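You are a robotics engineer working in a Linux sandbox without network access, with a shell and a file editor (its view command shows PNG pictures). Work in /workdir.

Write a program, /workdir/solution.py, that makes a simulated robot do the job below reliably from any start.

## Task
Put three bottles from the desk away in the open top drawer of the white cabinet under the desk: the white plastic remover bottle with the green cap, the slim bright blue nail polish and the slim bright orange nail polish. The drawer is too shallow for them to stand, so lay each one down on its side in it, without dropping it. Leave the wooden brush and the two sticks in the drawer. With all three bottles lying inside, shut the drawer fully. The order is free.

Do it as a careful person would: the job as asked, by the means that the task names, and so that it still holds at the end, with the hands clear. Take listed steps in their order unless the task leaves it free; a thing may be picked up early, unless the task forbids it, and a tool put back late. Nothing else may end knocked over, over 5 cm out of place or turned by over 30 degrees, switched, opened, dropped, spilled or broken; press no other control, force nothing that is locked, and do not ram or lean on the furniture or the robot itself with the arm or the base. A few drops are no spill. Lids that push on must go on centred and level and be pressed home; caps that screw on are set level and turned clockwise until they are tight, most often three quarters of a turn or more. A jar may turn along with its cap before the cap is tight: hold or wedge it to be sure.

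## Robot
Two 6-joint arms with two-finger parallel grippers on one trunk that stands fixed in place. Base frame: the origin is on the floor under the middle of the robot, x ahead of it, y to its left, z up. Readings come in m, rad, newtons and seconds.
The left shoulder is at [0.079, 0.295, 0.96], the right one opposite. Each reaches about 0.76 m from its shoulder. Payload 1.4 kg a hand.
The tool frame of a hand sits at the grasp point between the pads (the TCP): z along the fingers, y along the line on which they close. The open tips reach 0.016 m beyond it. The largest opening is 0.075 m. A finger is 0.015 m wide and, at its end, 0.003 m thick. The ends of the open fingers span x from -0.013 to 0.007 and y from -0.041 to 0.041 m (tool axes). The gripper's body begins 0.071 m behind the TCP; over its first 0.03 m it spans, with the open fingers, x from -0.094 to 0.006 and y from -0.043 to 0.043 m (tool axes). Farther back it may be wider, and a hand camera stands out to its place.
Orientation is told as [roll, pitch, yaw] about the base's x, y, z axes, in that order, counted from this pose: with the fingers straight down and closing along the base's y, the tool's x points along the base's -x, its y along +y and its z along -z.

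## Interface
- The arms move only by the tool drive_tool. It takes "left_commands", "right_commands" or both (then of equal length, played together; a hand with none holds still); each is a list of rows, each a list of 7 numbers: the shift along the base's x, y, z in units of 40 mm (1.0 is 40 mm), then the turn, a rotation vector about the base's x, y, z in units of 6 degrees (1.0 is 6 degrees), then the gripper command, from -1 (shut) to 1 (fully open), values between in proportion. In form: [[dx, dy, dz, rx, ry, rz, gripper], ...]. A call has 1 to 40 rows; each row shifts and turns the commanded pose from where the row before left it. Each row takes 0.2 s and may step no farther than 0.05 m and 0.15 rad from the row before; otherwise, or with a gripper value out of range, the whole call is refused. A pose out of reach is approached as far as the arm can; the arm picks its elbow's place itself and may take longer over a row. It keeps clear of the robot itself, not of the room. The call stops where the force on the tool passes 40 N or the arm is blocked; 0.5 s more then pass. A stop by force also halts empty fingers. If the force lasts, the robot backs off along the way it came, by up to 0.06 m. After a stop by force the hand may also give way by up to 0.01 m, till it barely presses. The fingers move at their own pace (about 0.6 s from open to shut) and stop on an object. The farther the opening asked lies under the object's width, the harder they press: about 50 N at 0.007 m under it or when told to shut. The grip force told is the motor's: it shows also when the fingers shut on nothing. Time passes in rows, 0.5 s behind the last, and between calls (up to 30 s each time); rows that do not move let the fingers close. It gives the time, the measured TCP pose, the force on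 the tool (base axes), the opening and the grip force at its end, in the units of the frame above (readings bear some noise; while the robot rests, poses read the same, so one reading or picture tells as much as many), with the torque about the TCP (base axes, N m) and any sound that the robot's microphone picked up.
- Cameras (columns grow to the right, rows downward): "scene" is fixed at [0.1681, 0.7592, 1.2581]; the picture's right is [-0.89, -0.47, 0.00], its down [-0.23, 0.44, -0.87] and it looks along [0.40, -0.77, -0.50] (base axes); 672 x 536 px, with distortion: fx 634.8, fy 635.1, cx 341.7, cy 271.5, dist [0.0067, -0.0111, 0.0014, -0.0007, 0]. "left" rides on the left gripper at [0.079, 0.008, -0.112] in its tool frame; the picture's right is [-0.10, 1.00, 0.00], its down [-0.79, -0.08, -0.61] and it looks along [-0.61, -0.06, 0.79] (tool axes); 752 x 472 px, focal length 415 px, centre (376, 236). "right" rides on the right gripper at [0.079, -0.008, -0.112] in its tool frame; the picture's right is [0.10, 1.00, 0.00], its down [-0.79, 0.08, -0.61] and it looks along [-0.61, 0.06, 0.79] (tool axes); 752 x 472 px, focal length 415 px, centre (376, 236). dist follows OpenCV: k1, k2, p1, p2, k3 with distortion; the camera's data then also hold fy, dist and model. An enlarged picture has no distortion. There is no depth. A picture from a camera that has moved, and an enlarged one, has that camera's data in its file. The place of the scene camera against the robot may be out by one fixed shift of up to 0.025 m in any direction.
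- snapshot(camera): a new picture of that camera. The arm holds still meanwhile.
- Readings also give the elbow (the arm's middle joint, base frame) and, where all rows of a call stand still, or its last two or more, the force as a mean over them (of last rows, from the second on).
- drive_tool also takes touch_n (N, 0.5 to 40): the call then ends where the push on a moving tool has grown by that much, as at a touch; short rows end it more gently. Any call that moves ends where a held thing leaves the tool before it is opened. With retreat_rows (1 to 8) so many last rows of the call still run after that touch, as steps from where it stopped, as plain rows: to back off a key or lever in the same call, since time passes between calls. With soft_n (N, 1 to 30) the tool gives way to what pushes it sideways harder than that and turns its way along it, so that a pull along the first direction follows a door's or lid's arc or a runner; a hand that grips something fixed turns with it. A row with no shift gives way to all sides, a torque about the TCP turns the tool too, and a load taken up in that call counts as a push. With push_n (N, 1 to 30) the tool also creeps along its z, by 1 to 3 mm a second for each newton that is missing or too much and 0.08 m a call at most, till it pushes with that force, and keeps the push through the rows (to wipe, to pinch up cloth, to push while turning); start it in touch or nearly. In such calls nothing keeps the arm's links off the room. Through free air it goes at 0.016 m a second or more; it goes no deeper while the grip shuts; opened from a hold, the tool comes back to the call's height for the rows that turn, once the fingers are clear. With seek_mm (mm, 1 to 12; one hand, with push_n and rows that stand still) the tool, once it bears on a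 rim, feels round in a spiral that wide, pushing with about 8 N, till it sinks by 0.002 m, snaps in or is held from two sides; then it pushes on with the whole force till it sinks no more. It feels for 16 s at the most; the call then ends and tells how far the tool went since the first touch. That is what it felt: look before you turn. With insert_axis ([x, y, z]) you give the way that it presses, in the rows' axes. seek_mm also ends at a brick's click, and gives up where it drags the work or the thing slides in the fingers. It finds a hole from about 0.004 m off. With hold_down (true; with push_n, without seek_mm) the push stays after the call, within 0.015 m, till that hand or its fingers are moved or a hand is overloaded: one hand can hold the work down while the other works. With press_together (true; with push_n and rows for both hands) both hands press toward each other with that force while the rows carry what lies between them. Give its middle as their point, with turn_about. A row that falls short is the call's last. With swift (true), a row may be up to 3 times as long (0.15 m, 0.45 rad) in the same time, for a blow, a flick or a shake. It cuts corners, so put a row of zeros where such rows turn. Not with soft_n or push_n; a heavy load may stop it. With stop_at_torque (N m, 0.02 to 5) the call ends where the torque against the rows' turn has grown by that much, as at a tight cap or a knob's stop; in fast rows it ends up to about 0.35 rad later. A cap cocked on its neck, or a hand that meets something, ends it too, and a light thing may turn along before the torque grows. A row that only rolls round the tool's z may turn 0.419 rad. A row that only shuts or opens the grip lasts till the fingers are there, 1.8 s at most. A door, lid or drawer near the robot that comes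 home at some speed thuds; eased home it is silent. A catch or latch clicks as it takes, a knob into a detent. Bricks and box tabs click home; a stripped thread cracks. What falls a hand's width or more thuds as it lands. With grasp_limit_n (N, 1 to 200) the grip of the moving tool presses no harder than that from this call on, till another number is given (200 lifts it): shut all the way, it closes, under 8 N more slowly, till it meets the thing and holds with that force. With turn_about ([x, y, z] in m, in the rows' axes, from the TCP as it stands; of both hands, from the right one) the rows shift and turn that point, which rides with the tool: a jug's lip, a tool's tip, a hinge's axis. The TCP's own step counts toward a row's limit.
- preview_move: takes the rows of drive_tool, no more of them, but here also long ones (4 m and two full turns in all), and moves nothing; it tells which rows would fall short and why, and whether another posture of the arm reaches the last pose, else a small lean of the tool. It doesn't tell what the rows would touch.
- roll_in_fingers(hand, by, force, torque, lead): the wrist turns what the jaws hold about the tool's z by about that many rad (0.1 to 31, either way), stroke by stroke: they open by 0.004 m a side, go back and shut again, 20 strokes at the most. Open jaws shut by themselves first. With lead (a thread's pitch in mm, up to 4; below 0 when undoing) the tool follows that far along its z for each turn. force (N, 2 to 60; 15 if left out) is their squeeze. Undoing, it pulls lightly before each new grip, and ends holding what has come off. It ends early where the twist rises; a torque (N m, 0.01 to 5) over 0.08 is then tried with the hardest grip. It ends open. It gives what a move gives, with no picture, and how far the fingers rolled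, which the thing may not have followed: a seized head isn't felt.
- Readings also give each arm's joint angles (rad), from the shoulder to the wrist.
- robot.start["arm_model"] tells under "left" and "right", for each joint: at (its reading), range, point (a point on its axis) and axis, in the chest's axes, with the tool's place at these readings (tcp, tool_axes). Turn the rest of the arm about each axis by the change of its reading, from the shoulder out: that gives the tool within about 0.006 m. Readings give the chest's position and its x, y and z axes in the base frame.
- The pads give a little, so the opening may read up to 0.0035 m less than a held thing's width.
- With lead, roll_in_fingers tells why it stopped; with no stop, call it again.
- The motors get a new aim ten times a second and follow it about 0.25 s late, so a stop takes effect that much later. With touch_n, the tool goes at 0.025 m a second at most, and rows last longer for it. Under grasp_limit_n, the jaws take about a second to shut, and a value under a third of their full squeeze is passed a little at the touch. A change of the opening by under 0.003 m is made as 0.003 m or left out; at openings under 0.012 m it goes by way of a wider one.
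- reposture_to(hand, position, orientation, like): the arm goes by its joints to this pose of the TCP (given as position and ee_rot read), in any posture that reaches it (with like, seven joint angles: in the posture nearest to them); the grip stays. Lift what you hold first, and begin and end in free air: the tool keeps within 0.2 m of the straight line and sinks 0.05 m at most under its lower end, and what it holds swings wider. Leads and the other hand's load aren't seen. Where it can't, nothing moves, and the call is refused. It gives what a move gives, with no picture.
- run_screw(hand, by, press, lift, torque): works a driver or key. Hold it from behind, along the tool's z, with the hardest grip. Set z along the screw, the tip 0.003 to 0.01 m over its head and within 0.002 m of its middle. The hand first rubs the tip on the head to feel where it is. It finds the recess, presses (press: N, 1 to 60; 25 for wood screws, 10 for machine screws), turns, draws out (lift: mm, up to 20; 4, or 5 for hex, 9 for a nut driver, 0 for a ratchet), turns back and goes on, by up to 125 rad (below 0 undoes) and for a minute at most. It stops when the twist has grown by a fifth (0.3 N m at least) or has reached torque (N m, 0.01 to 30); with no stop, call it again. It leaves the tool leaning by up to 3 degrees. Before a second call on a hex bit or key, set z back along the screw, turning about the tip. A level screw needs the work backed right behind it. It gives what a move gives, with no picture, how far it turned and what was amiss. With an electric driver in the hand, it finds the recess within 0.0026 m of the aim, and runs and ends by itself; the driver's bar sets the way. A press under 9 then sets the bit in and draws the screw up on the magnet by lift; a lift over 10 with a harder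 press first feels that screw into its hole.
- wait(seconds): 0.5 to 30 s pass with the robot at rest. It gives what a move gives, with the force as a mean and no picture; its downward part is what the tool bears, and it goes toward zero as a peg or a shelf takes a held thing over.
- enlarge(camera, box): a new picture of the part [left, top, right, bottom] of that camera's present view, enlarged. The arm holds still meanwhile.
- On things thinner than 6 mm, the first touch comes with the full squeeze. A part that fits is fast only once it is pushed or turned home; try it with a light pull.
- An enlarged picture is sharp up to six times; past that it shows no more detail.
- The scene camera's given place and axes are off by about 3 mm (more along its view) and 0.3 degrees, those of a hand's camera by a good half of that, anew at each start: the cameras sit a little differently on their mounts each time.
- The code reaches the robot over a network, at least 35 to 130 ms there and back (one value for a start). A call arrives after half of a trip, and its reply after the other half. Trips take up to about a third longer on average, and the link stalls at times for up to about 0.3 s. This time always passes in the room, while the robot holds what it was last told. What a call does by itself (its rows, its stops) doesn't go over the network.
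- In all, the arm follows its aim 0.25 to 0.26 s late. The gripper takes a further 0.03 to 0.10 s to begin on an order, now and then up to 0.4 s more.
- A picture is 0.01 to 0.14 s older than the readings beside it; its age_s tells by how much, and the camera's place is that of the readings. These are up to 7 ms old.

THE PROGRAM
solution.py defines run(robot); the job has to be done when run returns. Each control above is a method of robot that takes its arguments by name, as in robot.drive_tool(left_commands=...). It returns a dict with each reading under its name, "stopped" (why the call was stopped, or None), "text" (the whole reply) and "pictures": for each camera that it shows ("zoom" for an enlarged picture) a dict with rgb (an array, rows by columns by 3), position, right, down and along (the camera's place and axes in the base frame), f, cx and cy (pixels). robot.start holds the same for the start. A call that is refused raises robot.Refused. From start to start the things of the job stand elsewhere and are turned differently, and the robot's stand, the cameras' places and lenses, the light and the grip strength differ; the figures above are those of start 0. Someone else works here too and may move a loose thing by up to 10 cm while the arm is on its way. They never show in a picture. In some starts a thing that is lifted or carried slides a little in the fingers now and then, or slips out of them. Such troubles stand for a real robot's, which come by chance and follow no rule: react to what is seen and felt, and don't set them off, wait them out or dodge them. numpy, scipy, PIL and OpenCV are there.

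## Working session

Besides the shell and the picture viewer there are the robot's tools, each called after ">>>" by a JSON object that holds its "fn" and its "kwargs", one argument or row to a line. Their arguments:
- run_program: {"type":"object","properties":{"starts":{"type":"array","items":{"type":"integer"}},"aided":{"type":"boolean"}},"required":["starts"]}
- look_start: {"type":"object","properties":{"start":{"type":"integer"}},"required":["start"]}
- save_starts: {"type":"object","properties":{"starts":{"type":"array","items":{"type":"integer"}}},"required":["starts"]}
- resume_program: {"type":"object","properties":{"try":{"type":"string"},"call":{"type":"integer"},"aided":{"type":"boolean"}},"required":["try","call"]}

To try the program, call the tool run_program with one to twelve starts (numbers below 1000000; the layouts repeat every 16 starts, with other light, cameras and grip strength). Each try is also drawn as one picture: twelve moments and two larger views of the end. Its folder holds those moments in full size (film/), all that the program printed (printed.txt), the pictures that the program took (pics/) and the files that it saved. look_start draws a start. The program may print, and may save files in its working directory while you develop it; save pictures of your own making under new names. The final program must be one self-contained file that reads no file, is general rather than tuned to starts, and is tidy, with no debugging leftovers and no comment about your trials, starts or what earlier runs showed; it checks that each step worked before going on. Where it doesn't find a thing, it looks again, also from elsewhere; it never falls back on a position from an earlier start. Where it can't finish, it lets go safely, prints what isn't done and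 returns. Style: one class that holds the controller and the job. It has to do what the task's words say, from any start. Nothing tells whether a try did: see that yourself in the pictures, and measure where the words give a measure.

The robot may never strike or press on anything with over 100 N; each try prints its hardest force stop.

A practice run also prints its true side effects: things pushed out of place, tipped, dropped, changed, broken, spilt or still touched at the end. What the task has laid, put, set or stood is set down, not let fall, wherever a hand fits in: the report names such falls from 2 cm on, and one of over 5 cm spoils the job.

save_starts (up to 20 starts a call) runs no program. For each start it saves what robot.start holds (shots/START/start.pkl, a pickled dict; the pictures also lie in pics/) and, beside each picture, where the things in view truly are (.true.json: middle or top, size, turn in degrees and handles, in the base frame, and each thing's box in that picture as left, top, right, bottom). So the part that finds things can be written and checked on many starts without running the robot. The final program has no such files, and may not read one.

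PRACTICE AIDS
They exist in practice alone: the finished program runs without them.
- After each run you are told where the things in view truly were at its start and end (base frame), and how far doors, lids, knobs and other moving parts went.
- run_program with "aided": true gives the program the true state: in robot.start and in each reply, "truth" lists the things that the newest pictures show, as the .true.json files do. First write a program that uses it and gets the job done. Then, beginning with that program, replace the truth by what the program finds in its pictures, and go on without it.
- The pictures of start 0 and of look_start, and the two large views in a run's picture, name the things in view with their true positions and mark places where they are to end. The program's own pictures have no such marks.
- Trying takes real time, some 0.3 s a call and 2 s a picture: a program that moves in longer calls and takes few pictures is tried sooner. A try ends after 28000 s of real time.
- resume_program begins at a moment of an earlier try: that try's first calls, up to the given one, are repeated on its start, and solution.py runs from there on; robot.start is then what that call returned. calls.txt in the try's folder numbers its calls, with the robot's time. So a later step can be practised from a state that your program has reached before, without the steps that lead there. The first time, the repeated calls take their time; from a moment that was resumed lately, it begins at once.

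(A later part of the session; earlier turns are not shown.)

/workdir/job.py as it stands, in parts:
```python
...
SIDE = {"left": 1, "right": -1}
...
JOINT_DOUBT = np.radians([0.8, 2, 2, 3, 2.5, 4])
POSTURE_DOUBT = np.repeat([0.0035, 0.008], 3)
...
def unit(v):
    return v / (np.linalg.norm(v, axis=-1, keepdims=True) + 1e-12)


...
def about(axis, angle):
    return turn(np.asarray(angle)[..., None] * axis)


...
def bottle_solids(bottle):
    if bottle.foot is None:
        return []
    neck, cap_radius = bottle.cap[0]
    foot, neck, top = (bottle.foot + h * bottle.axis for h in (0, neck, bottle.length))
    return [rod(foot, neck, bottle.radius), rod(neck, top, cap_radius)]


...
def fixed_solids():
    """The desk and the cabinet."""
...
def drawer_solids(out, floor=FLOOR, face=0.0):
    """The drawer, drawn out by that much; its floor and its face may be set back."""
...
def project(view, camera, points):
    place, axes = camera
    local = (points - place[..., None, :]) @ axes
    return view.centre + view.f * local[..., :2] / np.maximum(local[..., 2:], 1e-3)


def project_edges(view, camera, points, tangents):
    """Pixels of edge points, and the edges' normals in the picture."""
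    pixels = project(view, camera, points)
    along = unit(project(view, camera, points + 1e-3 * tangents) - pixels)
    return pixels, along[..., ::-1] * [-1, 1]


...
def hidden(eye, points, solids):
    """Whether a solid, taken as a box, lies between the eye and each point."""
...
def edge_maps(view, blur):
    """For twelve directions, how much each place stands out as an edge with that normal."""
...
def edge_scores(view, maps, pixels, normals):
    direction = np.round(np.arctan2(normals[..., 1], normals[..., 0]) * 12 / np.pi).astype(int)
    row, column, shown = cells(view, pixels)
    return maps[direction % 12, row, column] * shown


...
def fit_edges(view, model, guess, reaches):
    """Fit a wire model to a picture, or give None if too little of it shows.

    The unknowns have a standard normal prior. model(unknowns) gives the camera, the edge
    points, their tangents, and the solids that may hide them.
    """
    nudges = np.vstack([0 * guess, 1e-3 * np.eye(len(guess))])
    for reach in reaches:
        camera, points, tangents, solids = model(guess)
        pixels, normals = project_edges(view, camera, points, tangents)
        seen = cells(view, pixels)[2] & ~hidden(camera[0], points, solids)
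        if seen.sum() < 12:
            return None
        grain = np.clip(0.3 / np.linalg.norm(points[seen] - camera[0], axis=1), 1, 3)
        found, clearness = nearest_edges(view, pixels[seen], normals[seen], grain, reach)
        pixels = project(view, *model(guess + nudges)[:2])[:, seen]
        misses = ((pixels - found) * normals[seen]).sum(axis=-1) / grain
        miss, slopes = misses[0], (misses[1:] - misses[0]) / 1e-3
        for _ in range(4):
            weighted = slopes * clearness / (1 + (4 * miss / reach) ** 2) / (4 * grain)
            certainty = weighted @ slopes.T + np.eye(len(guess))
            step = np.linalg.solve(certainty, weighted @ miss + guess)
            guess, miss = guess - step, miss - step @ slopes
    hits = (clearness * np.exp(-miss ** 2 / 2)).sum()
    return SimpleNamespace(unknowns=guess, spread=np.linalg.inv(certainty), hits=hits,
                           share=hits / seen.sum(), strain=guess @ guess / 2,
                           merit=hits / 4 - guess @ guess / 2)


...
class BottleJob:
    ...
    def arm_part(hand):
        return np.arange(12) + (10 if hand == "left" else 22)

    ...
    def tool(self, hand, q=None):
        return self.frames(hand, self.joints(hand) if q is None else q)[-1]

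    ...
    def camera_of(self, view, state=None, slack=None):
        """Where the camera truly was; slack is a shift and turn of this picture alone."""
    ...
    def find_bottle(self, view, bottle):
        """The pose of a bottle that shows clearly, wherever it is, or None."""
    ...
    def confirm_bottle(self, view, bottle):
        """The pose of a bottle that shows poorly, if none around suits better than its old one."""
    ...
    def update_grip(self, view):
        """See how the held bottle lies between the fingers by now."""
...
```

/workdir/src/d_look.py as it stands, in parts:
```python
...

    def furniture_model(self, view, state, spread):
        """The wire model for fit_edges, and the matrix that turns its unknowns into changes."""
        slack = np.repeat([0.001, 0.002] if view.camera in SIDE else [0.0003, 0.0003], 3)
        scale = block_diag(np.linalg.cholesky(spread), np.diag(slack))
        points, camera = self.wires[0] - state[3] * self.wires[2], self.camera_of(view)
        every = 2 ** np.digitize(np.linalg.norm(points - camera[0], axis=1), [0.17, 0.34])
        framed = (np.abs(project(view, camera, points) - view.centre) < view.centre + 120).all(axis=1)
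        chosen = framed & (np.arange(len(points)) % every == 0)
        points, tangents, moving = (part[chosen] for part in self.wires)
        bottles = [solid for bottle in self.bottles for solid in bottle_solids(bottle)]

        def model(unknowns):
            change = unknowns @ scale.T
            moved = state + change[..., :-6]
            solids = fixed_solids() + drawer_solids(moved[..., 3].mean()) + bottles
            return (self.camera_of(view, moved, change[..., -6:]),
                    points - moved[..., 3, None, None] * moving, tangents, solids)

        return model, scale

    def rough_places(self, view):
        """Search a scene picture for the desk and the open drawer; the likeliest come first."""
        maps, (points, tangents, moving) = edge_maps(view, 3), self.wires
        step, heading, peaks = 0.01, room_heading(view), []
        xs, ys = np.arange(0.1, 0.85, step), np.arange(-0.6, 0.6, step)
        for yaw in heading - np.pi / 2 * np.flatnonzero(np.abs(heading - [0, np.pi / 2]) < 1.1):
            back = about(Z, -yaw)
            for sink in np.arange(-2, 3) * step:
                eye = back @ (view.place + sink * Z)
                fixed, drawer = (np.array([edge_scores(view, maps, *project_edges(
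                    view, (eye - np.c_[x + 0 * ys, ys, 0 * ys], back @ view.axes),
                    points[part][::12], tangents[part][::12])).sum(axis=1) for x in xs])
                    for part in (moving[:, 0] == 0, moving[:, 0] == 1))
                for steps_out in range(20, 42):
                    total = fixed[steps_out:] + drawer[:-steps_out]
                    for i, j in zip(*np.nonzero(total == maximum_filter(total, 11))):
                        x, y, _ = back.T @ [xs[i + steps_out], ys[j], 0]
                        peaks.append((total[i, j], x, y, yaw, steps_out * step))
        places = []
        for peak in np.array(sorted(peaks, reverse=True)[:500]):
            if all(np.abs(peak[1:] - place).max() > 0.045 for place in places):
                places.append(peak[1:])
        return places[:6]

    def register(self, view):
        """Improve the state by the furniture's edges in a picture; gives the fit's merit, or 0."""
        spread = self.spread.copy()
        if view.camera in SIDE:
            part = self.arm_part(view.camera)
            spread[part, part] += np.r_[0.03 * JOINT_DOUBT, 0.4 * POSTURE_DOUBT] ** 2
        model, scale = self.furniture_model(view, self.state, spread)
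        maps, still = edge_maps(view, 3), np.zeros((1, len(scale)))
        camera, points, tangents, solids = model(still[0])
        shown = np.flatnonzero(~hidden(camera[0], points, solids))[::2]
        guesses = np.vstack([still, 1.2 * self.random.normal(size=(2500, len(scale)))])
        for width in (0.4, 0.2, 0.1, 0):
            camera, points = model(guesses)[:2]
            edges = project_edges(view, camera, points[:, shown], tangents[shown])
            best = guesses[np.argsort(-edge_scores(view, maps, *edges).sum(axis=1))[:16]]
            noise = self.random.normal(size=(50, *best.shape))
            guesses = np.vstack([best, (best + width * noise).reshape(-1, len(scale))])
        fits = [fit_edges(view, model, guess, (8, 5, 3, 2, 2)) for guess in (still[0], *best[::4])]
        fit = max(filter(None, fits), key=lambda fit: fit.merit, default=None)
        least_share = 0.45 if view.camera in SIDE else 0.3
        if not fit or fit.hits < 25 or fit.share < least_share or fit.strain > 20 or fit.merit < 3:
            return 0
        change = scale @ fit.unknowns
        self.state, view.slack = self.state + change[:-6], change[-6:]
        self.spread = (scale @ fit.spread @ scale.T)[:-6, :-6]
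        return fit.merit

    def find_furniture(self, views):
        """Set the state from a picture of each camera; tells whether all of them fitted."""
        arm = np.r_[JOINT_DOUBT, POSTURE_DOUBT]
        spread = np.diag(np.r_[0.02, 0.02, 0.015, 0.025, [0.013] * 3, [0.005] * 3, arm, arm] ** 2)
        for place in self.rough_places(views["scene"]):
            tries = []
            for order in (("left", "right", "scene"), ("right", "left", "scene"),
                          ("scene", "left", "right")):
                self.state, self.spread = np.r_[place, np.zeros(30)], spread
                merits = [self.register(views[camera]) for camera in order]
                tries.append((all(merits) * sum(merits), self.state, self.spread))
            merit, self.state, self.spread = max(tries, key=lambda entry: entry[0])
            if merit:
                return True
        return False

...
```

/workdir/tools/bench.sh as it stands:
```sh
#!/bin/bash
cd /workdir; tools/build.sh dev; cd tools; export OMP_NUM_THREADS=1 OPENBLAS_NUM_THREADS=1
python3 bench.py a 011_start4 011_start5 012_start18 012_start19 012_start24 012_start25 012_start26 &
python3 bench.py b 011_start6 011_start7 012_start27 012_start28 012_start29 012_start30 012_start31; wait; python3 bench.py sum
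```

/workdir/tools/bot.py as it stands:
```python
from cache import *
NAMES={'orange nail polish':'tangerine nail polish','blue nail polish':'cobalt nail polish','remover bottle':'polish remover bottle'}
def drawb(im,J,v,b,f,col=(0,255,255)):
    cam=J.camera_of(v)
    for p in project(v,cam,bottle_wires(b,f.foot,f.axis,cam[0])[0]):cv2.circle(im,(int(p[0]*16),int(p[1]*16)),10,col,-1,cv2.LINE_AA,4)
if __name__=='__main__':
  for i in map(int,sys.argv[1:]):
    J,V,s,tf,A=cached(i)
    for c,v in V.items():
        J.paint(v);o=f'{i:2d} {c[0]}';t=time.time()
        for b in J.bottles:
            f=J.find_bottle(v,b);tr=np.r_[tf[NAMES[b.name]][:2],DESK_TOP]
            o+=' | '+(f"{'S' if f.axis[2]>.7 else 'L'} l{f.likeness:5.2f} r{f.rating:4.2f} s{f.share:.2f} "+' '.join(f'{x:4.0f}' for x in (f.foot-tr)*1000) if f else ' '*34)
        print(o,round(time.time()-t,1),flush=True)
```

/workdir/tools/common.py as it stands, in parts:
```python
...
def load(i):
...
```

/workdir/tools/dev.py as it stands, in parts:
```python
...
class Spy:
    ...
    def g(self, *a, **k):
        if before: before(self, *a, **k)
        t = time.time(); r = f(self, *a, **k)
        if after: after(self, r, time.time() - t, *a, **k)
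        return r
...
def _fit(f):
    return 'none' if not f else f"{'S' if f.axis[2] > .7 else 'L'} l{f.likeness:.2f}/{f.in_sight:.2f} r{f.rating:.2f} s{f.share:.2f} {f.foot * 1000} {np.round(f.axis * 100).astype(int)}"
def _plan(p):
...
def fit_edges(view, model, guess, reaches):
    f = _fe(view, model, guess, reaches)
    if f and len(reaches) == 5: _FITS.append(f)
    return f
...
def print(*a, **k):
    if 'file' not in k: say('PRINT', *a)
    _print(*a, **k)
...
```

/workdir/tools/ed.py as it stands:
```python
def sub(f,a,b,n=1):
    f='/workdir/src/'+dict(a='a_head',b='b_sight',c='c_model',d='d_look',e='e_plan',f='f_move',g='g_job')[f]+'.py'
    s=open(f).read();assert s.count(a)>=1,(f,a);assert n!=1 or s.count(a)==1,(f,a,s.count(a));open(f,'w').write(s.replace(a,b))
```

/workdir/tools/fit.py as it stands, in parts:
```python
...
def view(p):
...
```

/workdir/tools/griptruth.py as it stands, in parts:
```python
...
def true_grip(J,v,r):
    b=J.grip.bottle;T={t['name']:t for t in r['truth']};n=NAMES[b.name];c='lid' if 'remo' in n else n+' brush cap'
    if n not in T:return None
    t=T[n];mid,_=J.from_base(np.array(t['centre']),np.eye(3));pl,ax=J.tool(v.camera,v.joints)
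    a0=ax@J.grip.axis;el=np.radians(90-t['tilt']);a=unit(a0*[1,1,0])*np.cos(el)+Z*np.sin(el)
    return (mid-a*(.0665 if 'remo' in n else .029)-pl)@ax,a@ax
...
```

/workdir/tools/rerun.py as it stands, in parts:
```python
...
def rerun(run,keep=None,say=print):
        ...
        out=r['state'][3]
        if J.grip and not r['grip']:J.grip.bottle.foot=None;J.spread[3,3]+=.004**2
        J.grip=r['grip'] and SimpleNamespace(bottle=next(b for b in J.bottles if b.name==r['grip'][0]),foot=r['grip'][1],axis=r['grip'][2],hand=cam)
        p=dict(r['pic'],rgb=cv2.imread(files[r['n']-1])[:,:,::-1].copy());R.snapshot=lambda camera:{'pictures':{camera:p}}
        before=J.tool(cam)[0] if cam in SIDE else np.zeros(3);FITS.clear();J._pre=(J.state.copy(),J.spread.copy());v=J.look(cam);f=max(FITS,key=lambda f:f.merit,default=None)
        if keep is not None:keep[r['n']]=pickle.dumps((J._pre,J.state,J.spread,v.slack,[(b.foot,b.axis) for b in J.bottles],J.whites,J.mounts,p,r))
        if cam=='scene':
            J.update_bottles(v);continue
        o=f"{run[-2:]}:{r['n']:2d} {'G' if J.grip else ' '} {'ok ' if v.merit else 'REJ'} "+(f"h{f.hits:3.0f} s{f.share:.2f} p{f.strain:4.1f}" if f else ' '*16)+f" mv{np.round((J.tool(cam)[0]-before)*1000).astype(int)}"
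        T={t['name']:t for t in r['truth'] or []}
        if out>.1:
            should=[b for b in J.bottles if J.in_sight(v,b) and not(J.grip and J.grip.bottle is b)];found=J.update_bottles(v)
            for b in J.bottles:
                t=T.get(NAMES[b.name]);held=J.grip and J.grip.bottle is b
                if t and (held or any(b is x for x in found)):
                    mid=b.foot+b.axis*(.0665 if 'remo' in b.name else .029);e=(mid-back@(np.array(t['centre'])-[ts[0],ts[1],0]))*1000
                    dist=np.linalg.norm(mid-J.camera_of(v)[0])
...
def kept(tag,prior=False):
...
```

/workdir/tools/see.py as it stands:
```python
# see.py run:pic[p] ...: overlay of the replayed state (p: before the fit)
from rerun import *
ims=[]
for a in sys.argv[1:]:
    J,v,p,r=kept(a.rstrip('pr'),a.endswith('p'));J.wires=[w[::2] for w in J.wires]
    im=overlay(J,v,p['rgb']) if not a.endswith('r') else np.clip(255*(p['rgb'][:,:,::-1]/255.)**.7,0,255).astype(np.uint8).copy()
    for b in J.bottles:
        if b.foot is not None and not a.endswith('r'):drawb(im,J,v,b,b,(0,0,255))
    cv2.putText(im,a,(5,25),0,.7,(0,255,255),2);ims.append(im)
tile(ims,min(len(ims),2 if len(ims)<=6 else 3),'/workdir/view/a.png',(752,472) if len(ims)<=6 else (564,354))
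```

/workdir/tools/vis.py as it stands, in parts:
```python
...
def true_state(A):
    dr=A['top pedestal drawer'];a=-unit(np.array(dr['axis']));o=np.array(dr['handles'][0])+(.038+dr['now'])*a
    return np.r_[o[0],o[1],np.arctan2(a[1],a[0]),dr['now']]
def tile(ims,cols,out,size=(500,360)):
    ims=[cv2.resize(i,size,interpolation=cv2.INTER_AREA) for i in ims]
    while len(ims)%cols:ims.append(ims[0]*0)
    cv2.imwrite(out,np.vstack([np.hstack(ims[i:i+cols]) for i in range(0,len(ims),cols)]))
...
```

View /workdir/view/a.png

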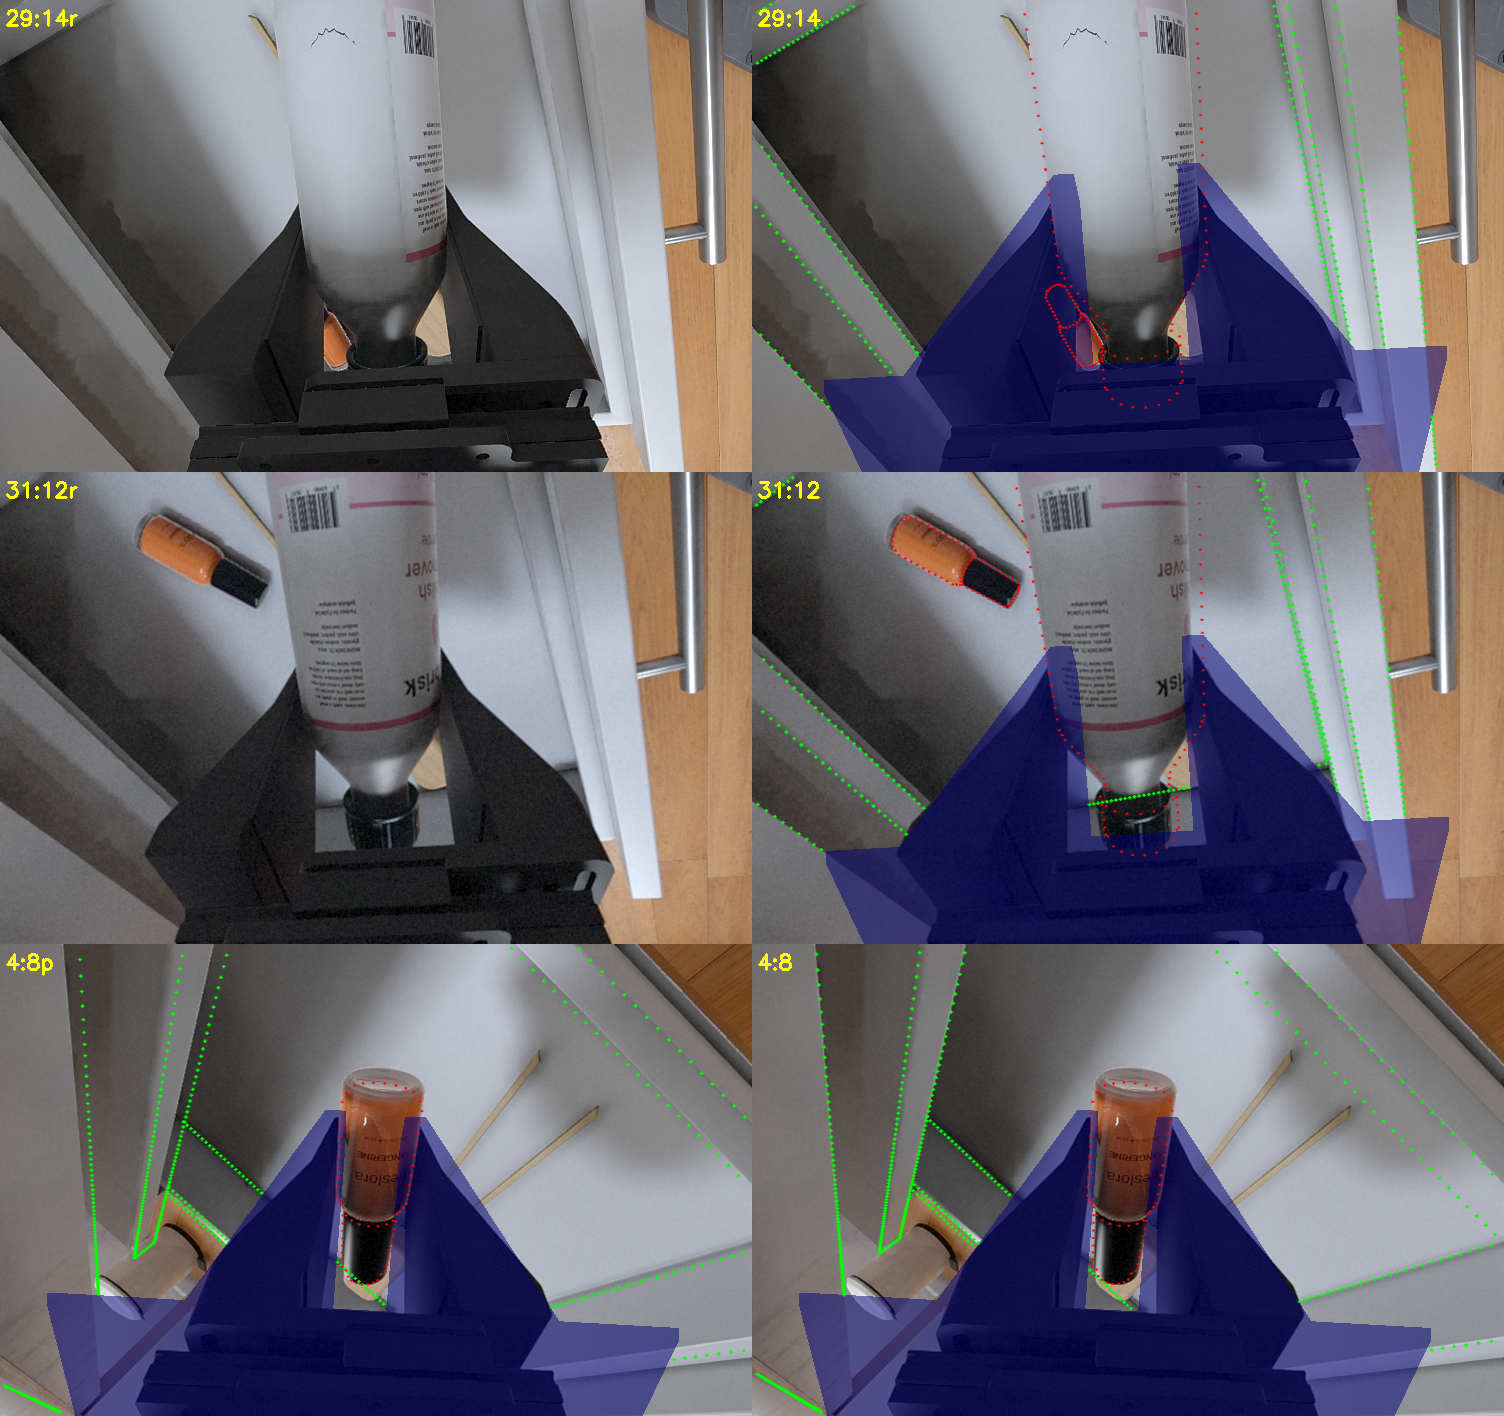

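```bash
cd /workdir/tools; export OMP_NUM_THREADS=1 OPENBLAS_NUM_THREADS=1; python3 - <<'E'
from rerun import *
for tag in('29:14','31:12','26:15'):
  for prior in(True,False):
    J,v,p,r=kept(tag,prior);i=int(tag.split(':')[0]);ts=true_state(load(i)[2]);back=about(Z,-ts[2]);c=J.camera_of(v)
    print(tag,'prior' if prior else 'post','cam',c[0]*1000,'tool',J.tool(v.camera)[0]*1000,'foot',J.grip.foot*1000,J.grip.axis*100,'out',J.out*1000)
    for t in r['truth']:
        if 'centre' in t and ('remo' in t['name'] or t['name']=='lid' or t['name']=='tangerine nail polish'):
            x=back@(np.array(t['centre'])-[ts[0],ts[1],0]);print('    ',t['name'][:8],x*1000,'proj',project(v,c,x[None])[0],'box',t.get('box'),'tilt',t.get('tilt'),'size',t.get('size'))
E
```

```text
29:14 prior cam [-242.9  -89.7  748.6] tool [-196.8  -40.2  629. ] foot [72.   0.  26.9] [-91.4   0.  -40.6] out 294.1478462291484
     tangerin [-69. 109. 503.] proj [331.9 339.9] box None tilt 90 size [0.026, 0.025, 0.058]
     polish r [-201.  -46.  633.] proj [380.5 204.4] box None tilt 74 size [0.048, 0.048, 0.133]
     lid [-189.   12.  649.] proj [398.1 379.3] box None tilt 74 size [0.028, 0.028, 0.018]
29:14 post cam [-240.7  -86.   751.9] tool [-196.1  -36.1  631.8] foot [72.   0.  26.9] [-91.4   0.  -40.6] out 293.84212918723955
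     tangerin [-69. 109. 503.] proj [328.7 333.2] box None tilt 90 size [0.026, 0.025, 0.058]
     polish r [-201.  -46.  633.] proj [379.7 187.5] box None tilt 74 size [0.048, 0.048, 0.133]
     lid [-189.   12.  649.] proj [397.1 363.1] box None tilt 74 size [0.028, 0.028, 0.018]
31:12 prior cam [-259.2 -106.5  741.8] tool [-208.1  -39.9  633.4] foot [78.5 -0.  18.1] [-96.7  -0.  -25.5] out 299.4956821172708
     tangerin [-85. -91. 503.] proj [201.7  79.9] box None tilt 90 size [0.026, 0.025, 0.058]
     polish r [-216.  -52.  627.] proj [387.2 171.6] box None tilt 73 size [0.048, 0.048, 0.133]
     lid [-200.    4.  645.] proj [401.  333.6] box None tilt 73 size [0.028, 0.028, 0.018]
31:12 post cam [-261.9 -105.7  742.4] tool [-211.8  -38.8  633.6] foot [78.5 -0.  18.1] [-96.7  -0.  -25.5] out 299.2730072250144
     tangerin [-85. -91. 503.] proj [192.1  81.7] box None tilt 90 size [0.026, 0.025, 0.058]
     polish r [-216.  -52.  627.] proj [374.3 171.5] box None tilt 73 size [0.048, 0.048, 0.133]
     lid [-200.    4.  645.] proj [390.8 332.4] box None tilt 73 size [0.028, 0.028, 0.018]
26:15 prior cam [-216.  -114.7  752. ] tool [-209.3  -45.1  634.4] foot [85.4 -0.  28.9] [-96.7  -0.  -25.5] out 301.84669952424065
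     tangerin [-67. -44. 503.] proj [161.6 103.7] box None tilt 90 size [0.026, 0.025, 0.058]
     polish r [-210.  -58.  616.] proj [384.6 160.9] box None tilt 79 size [0.048, 0.048, 0.133]
     lid [-204.    1.  628.] proj [365.9 309.2] box None tilt 79 size [0.028, 0.028, 0.018]
26:15 post cam [-217.4 -117.3  754. ] tool [-210.3  -48.   636.1] foot [85.4 -0.  28.9] [-96.7  -0.  -25.5] out 301.84889841534317
     tangerin [-67. -44. 503.] proj [163.3 109.4] box None tilt 90 size [0.026, 0.025, 0.058]
     polish r [-210.  -58.  616.] proj [381.7 167. ] box None tilt 79 size [0.048, 0.048, 0.133]
     lid [-204.    1.  628.] proj [364.3 312. ] box None tilt 79 size [0.028, 0.028, 0.018]
```

```bash
cd /workdir/tools; python3 - <<'E'
from ed import sub
sub('b','''    hits = (clearness * np.exp(-miss ** 2 / 2)).sum()
    return SimpleNamespace(unknowns=guess, spread=np.linalg.inv(certainty), hits=hits,
                           share=hits / seen.sum(), strain=guess @ guess / 2,
                           merit=hits / 4 - guess @ guess / 2)
''','''    hits = clearness * np.exp(-miss ** 2 / 2)
    patch = np.unique(found // 10 @ [1, 1000], return_inverse=True)[1]
    evidence = (hits / np.bincount(patch)[patch]).sum() / 6
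    return SimpleNamespace(unknowns=guess, spread=np.linalg.inv(certainty), hits=hits.sum(),
                           share=hits.mean(), merit=evidence - guess @ guess / 2)
''')
s=open('../src/d_look.py').read()
a=s.index('    def furniture_model');b=s.index('    def rough_places')
s=s[:a]+'''    def furniture_model(self, view):
        """The wire model for fit_edges, and the matrix that turns its unknowns into changes.

        Only the seven ways in which the state can move the camera or the drawer are unknown.
        """
        def posed(change):
            state = self.state + change[..., :-6]
            return self.camera_of(view, state, change[..., -6:]), state[..., 3]

        slack = np.repeat([0.001, 0.002] if view.camera in SIDE else [0.0003, 0.0003], 3)
        scale = block_diag(np.linalg.cholesky(self.spread), np.diag(slack))
        (place, axes), out = posed(1e-3 * np.vstack([0 * scale[0], scale.T]))
        effects = np.c_[place, axes.reshape(-1, 9), out]
        scale = scale @ np.linalg.svd(effects[1:] - effects[0])[0][:, :7]
        points = self.wires[0] - self.out * self.wires[2]
        every = 2 ** np.digitize(np.linalg.norm(points - place[0], axis=1), [0.17, 0.34])
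        off_centre = np.abs(project(view, (place[0], axes[0]), points) - view.centre)
        chosen = (off_centre < view.centre + 120).all(axis=1) & (np.arange(len(points)) % every == 0)
        points, tangents, moving = (part[chosen] for part in self.wires)
        bottles = [solid for bottle in self.bottles for solid in bottle_solids(bottle)]

        def model(unknowns):
            camera, out = posed(unknowns @ scale.T)
            solids = fixed_solids() + drawer_solids(out.mean()) + bottles
            return camera, points - out[..., None, None] * moving, tangents, solids

        return model, scale

'''+s[b:]
a=s.index('    def register');b=s.index('    def find_furniture')
s=s[:a]+'''    def register(self, view):
        """Improve the state by the furniture's edges in a picture; gives the fit's merit, or 0."""
        if view.camera in SIDE:
            part = self.arm_part(view.camera)
            self.spread[part, part] += np.r_[0.03 * JOINT_DOUBT, 0.4 * POSTURE_DOUBT] ** 2
        model, scale = self.furniture_model(view)
        camera, points, tangents, solids = model(np.zeros(7))
        maps, shown = edge_maps(view, 3), np.flatnonzero(~hidden(camera[0], points, solids))[::2]

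        def worth(guesses):
            camera, points = model(guesses)[:2]
            edges = project_edges(view, camera, points[..., shown, :], tangents[shown])
            return edge_scores(view, maps, *edges).sum(axis=-1) - (guesses ** 2).sum(axis=-1) / 4

        guesses = 1.2 * self.random.normal(size=(2500, 7))
        best = guesses[np.argsort(-worth(guesses))[:10]]
        for width in (0.4, 0.3, 0.2, 0.1):
            guesses = best + np.vstack([0 * best[None], width * self.random.normal(size=(50, 10, 7))])
            best = guesses[worth(guesses).argmax(axis=0), np.arange(10)]
        fits = [fit_edges(view, model, guess, (8, 5, 3, 2, 2)) for guess in (np.zeros(7), *best)]
        fit = max(filter(None, fits), key=lambda fit: fit.merit, default=None)
        if not fit or fit.merit < 2 or fit.share < (0.45 if view.camera in SIDE else 0.3):
            return 0
        change = scale @ fit.unknowns
        self.state, view.slack = self.state + change[:-6], change[-6:]
        self.spread = self.spread - scale[:-6] @ (np.eye(7) - fit.spread) @ scale[:-6].T
        return fit.merit

'''+s[b:]
s=s.replace("np.r_[place, np.zeros(30)], spread\n","np.r_[place, np.zeros(30)], spread.copy()\n")
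open('../src/d_look.py','w').write(s)
E
sed -i 's/f.strain/f.unknowns@f.unknowns\/2/' rerun.py dev.py; rm ../view/state*.pkl; time ./bench.sh
```

```text
held 43 ok 43 before rms [3.6 4.7 4.4] after mean [ 0.1 -1.9  3.6] rms [2.  4.3 4.7]
   worst 26:15[-1 -8 10] 6:15[3 -8 10] 6:5[3 -7 9] 5:10[1 -7 7] 31:6[2 -8 7] 30:5[2 -6 7] 19:14[4 -6 -7]
   rej 
near 89 ok 60 before rms [6.5 5.4 2.8] after mean [1.8 0.1 1. ] rms [6.7 5.4 2.1]
   worst 29:47[48 -18  8] 24:18R[-1 18 0] 24:21R[2 18 0] 24:15R[-2 17 1] 19:6[-12 -6 -3] 31:5[-2 -10  0] 27:4[9 -4 0]
   rej 18:3/25/0.53
real	2m17.898s
user	4m16.805s
sys	0m10.895s
```

```bash
cd /workdir/tools; export OMP_NUM_THREADS=1 OPENBLAS_NUM_THREADS=1; python3 see.py 6:5 31:6 30:5 6:15
```

```text
(no output)
```

View /workdir/view/a.png

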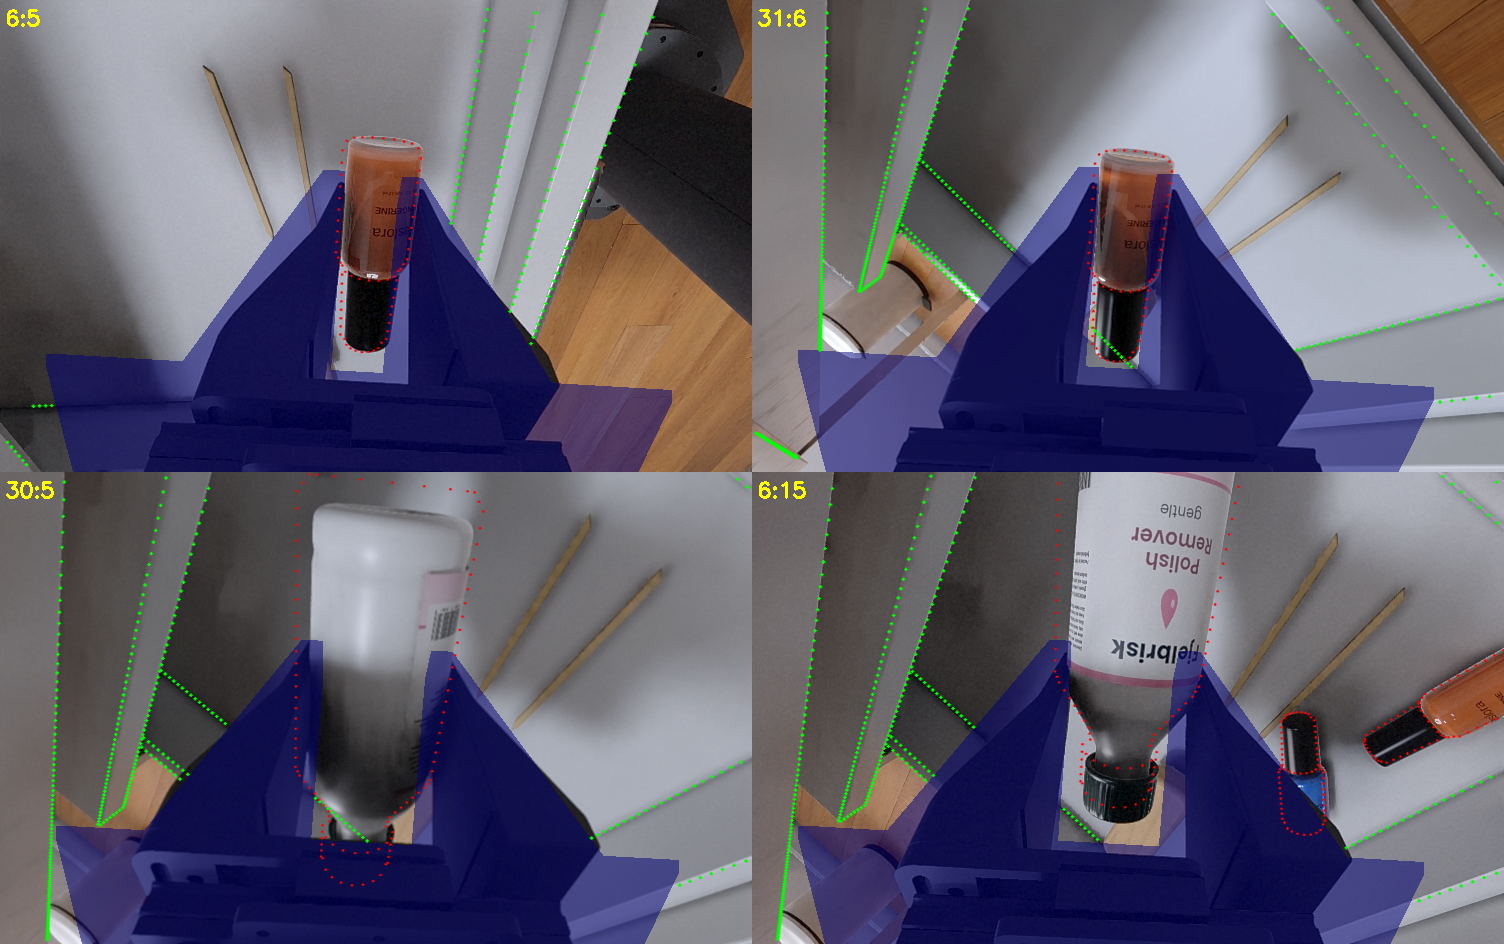

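```bash
cd /workdir/tools; export OMP_NUM_THREADS=1 OPENBLAS_NUM_THREADS=1; cat > near.py <<'E'
# near.py run:pic ...: refit the nearest bottle and show it enlarged
from rerun import *
ims=[]
for a in sys.argv[1:]:
    J,v,p,r=kept(a);c=J.camera_of(v);ts=true_state(load(int(a.split(':')[0]))[2]);T={t['name']:t for t in r['truth']}
    b=min((b for b in J.bottles if b.foot is not None),key=lambda b:np.linalg.norm(b.foot-J.tool(v.camera)[0]));old=b.foot
    f=J.find_bottle(v,b) or J.confirm_bottle(v,b);im=np.clip(255*(p['rgb'][:,:,::-1]/255.)**.7,0,255).astype(np.uint8).copy()
    tr=about(Z,-ts[2])@(np.array(T[NAMES[b.name]]['centre'])-[ts[0],ts[1],0])
    m=project(v,c,(b.foot+b.axis*b.length/2)[None])[0];x0=int(np.clip(m[0]-150,0,452));
    if f:
        drawb(im,J,v,b,f,(0,0,255));mid=f.foot+f.axis*(.0665 if 'remo' in b.name else .029)
        print(a,b.name[:4],f'range {np.linalg.norm(mid-c[0])*1000:.0f} true {np.linalg.norm(tr-c[0])*1000:.0f} err',(mid-tr)*1000,'axis',f.axis*100,f'l{f.likeness:.2f}/{f.in_sight:.2f} r{f.rating:.2f} s{f.share:.2f}')
    else:print(a,'none')
    im=im[:420,x0:x0+300].copy();cv2.putText(im,a,(5,20),0,.6,(0,255,255),2);ims.append(im)
tile(ims,min(len(ims),4),'/workdir/view/a.png',(450,630))
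E
python3 near.py 6:4 31:5 30:4 6:14 26:14 5:9 29:47 19:6
```

```text
6:4 oran range 169 true 168 err [ 1.5 -2.8  1.3] axis [ -0.  -0. 100.] l0.93/1.00 r1.78 s0.83
31:5 oran range 161 true 168 err [ -2.3 -10.1  -0.4] axis [ -0.    0.1 100. ] l0.98/0.98 r1.67 s0.85
30:4 remo range 173 true 175 err [-2.6  1.1 -1.2] axis [  0.    0.1 100. ] l0.86/1.00 r1.73 s0.68
6:14 remo range 166 true 172 err [-3.2 -7.6  1.7] axis [ -0.1   0.1 100. ] l0.92/0.94 r1.75 s0.74
26:14 remo range 171 true 176 err [-4.  -4.8  0.3] axis [  0.1  -0.2 100. ] l0.82/0.94 r1.71 s0.81
5:9 remo range 171 true 172 err [ 0.6 -3.6  0.6] axis [  0.1  -0.2 100. ] l0.64/1.00 r1.54 s0.73
29:47 blue range 210 true 203 err [ 6.6 -3.2 -0.7] axis [ -0.   0. 100.] l0.76/1.00 r2.04 s0.82
19:6 oran range 201 true 206 err [-5.4 -6.5  0.1] axis [ -0.   -0.1 100. ] l0.60/0.84 r1.70 s0.85
```

View /workdir/view/a.png

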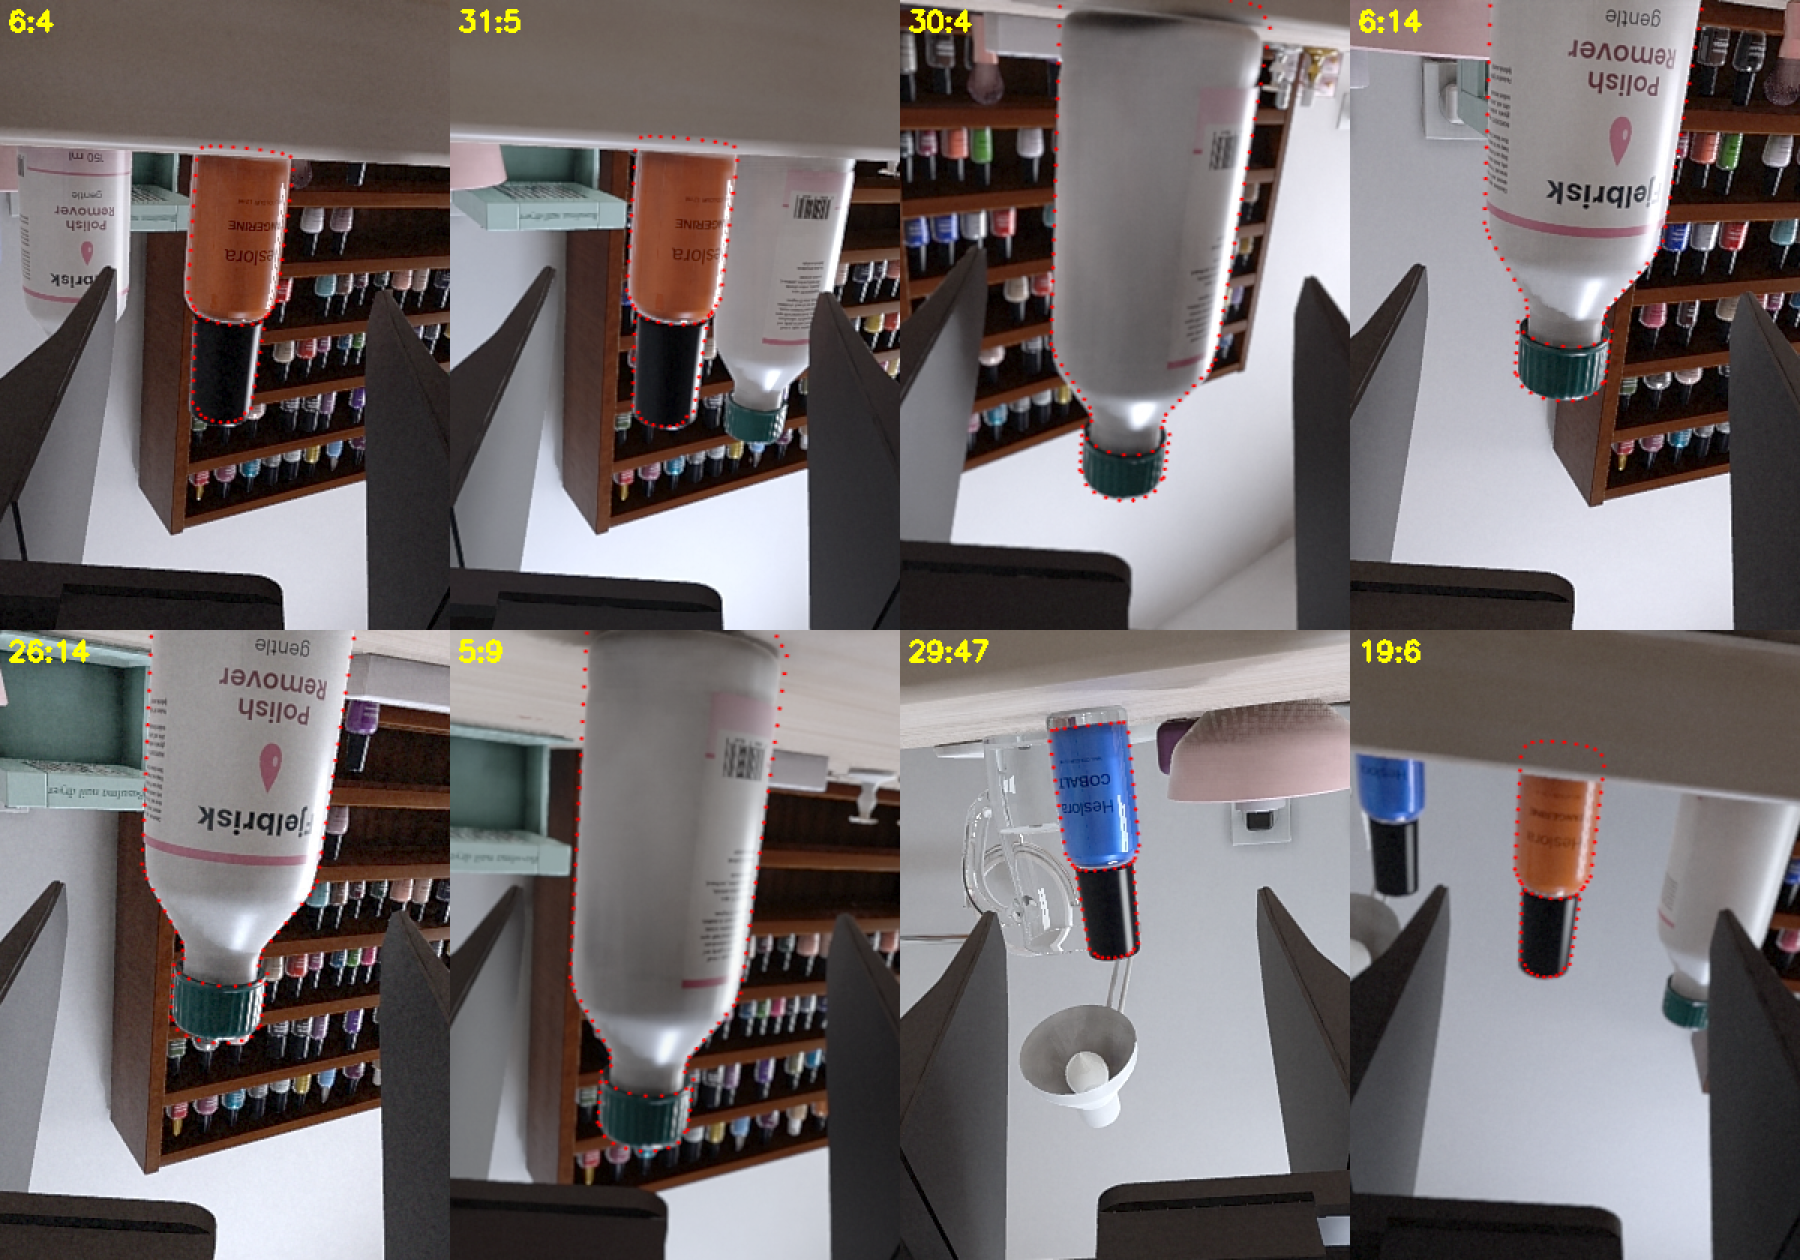

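```bash
cd /workdir/tools; export OMP_NUM_THREADS=1 OPENBLAS_NUM_THREADS=1; cat > held.py <<'E'
from rerun import *
def true_grip(J,v,r,i):
    b=J.grip.bottle;T={t['name']:t for t in r['truth']};n=NAMES[b.name];c='lid' if 'remo' in n else n+' brush cap'
    if n not in T:return None
    ts=true_state(load(i)[2]);W=lambda t:about(Z,-ts[2])@(np.array(t['centre'])-[ts[0],ts[1],0])
    t=T[n];mid=W(t);pl,ax=J.tool(v.camera,v.joints);a0=ax@J.grip.axis;el=np.radians(90-t['tilt']);a=unit(a0*[1,1,0])*np.cos(el)+Z*np.sin(el)
    return (mid-a*(.0665 if 'remo' in n else .029)-pl)@ax,a@ax
ang=lambda a:np.degrees(np.arctan2(-a[2],-a[0]))
ims=[]
for a in sys.argv[1:]:
    J,v,p,r=kept(a);g=J.grip;b=g.bottle;pl,ax=J.tool(v.camera,v.joints);t=true_grip(J,v,r,int(a.split(':')[0]))
    if t is None:continue
    im=np.clip(255*(p['rgb'][:,:,::-1]/255.)**.6,0,255).astype(np.uint8).copy();W=lambda f,x:SimpleNamespace(foot=pl+ax@f,axis=ax@x)
    mid=lambda f,x:np.round((f+x*b.middle)*1000).astype(int)
    o=f"{a} {b.name[:4]} true {ang(t[1]):.0f} {mid(*t)} assumed {ang(g.axis):.0f} {mid(g.foot,g.axis)}"
    drawb(im,J,v,b,W(*t),(0,255,0));J.update_grip(v);drawb(im,J,v,b,W(g.foot,g.axis),(0,0,255))
    print(o,f"fit {ang(g.axis):.0f} {mid(g.foot,g.axis)}");im=im[:420,226:526].copy();cv2.putText(im,a,(5,20),0,.6,(0,255,255),2);ims.append(im)
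tile(ims[:8],min(len(ims),4),'/workdir/view/a.png',(450,630))
E
python3 held.py 6:5 31:6 30:5 6:15 19:8 28:8 19:14 19:26
```

```text
6:5 oran true 16 [-5  3 11] assumed 15 [0 0 3] fit 15 [2 1 3]
31:6 oran true 17 [-12   1  10] assumed 16 [-3  0  3] fit 16 [-3  0  3]
30:5 remo true 11 [-6  0  5] assumed 10 [ 1  0 -2] fit 10 [ 1  0 -2]
6:15 remo true 19 [23  4 21] assumed 10 [30  0 11] fit 10 [30  0 11]
19:8 oran true 5 [-4 -1  2] assumed 5 [0 0 2] fit 9 [2 1 1]
28:8 oran true 11 [-4  0  9] assumed 10 [0 0 4] fit 10 [0 0 4]
19:14 blue true 16 [ 6  0 -4] assumed 15 [0 0 2] fit 16 [1 0 1]
19:26 remo true 26 [-3 -1  2] assumed 26 [ 0  0 -1] fit 26 [ 0  0 -1]
```

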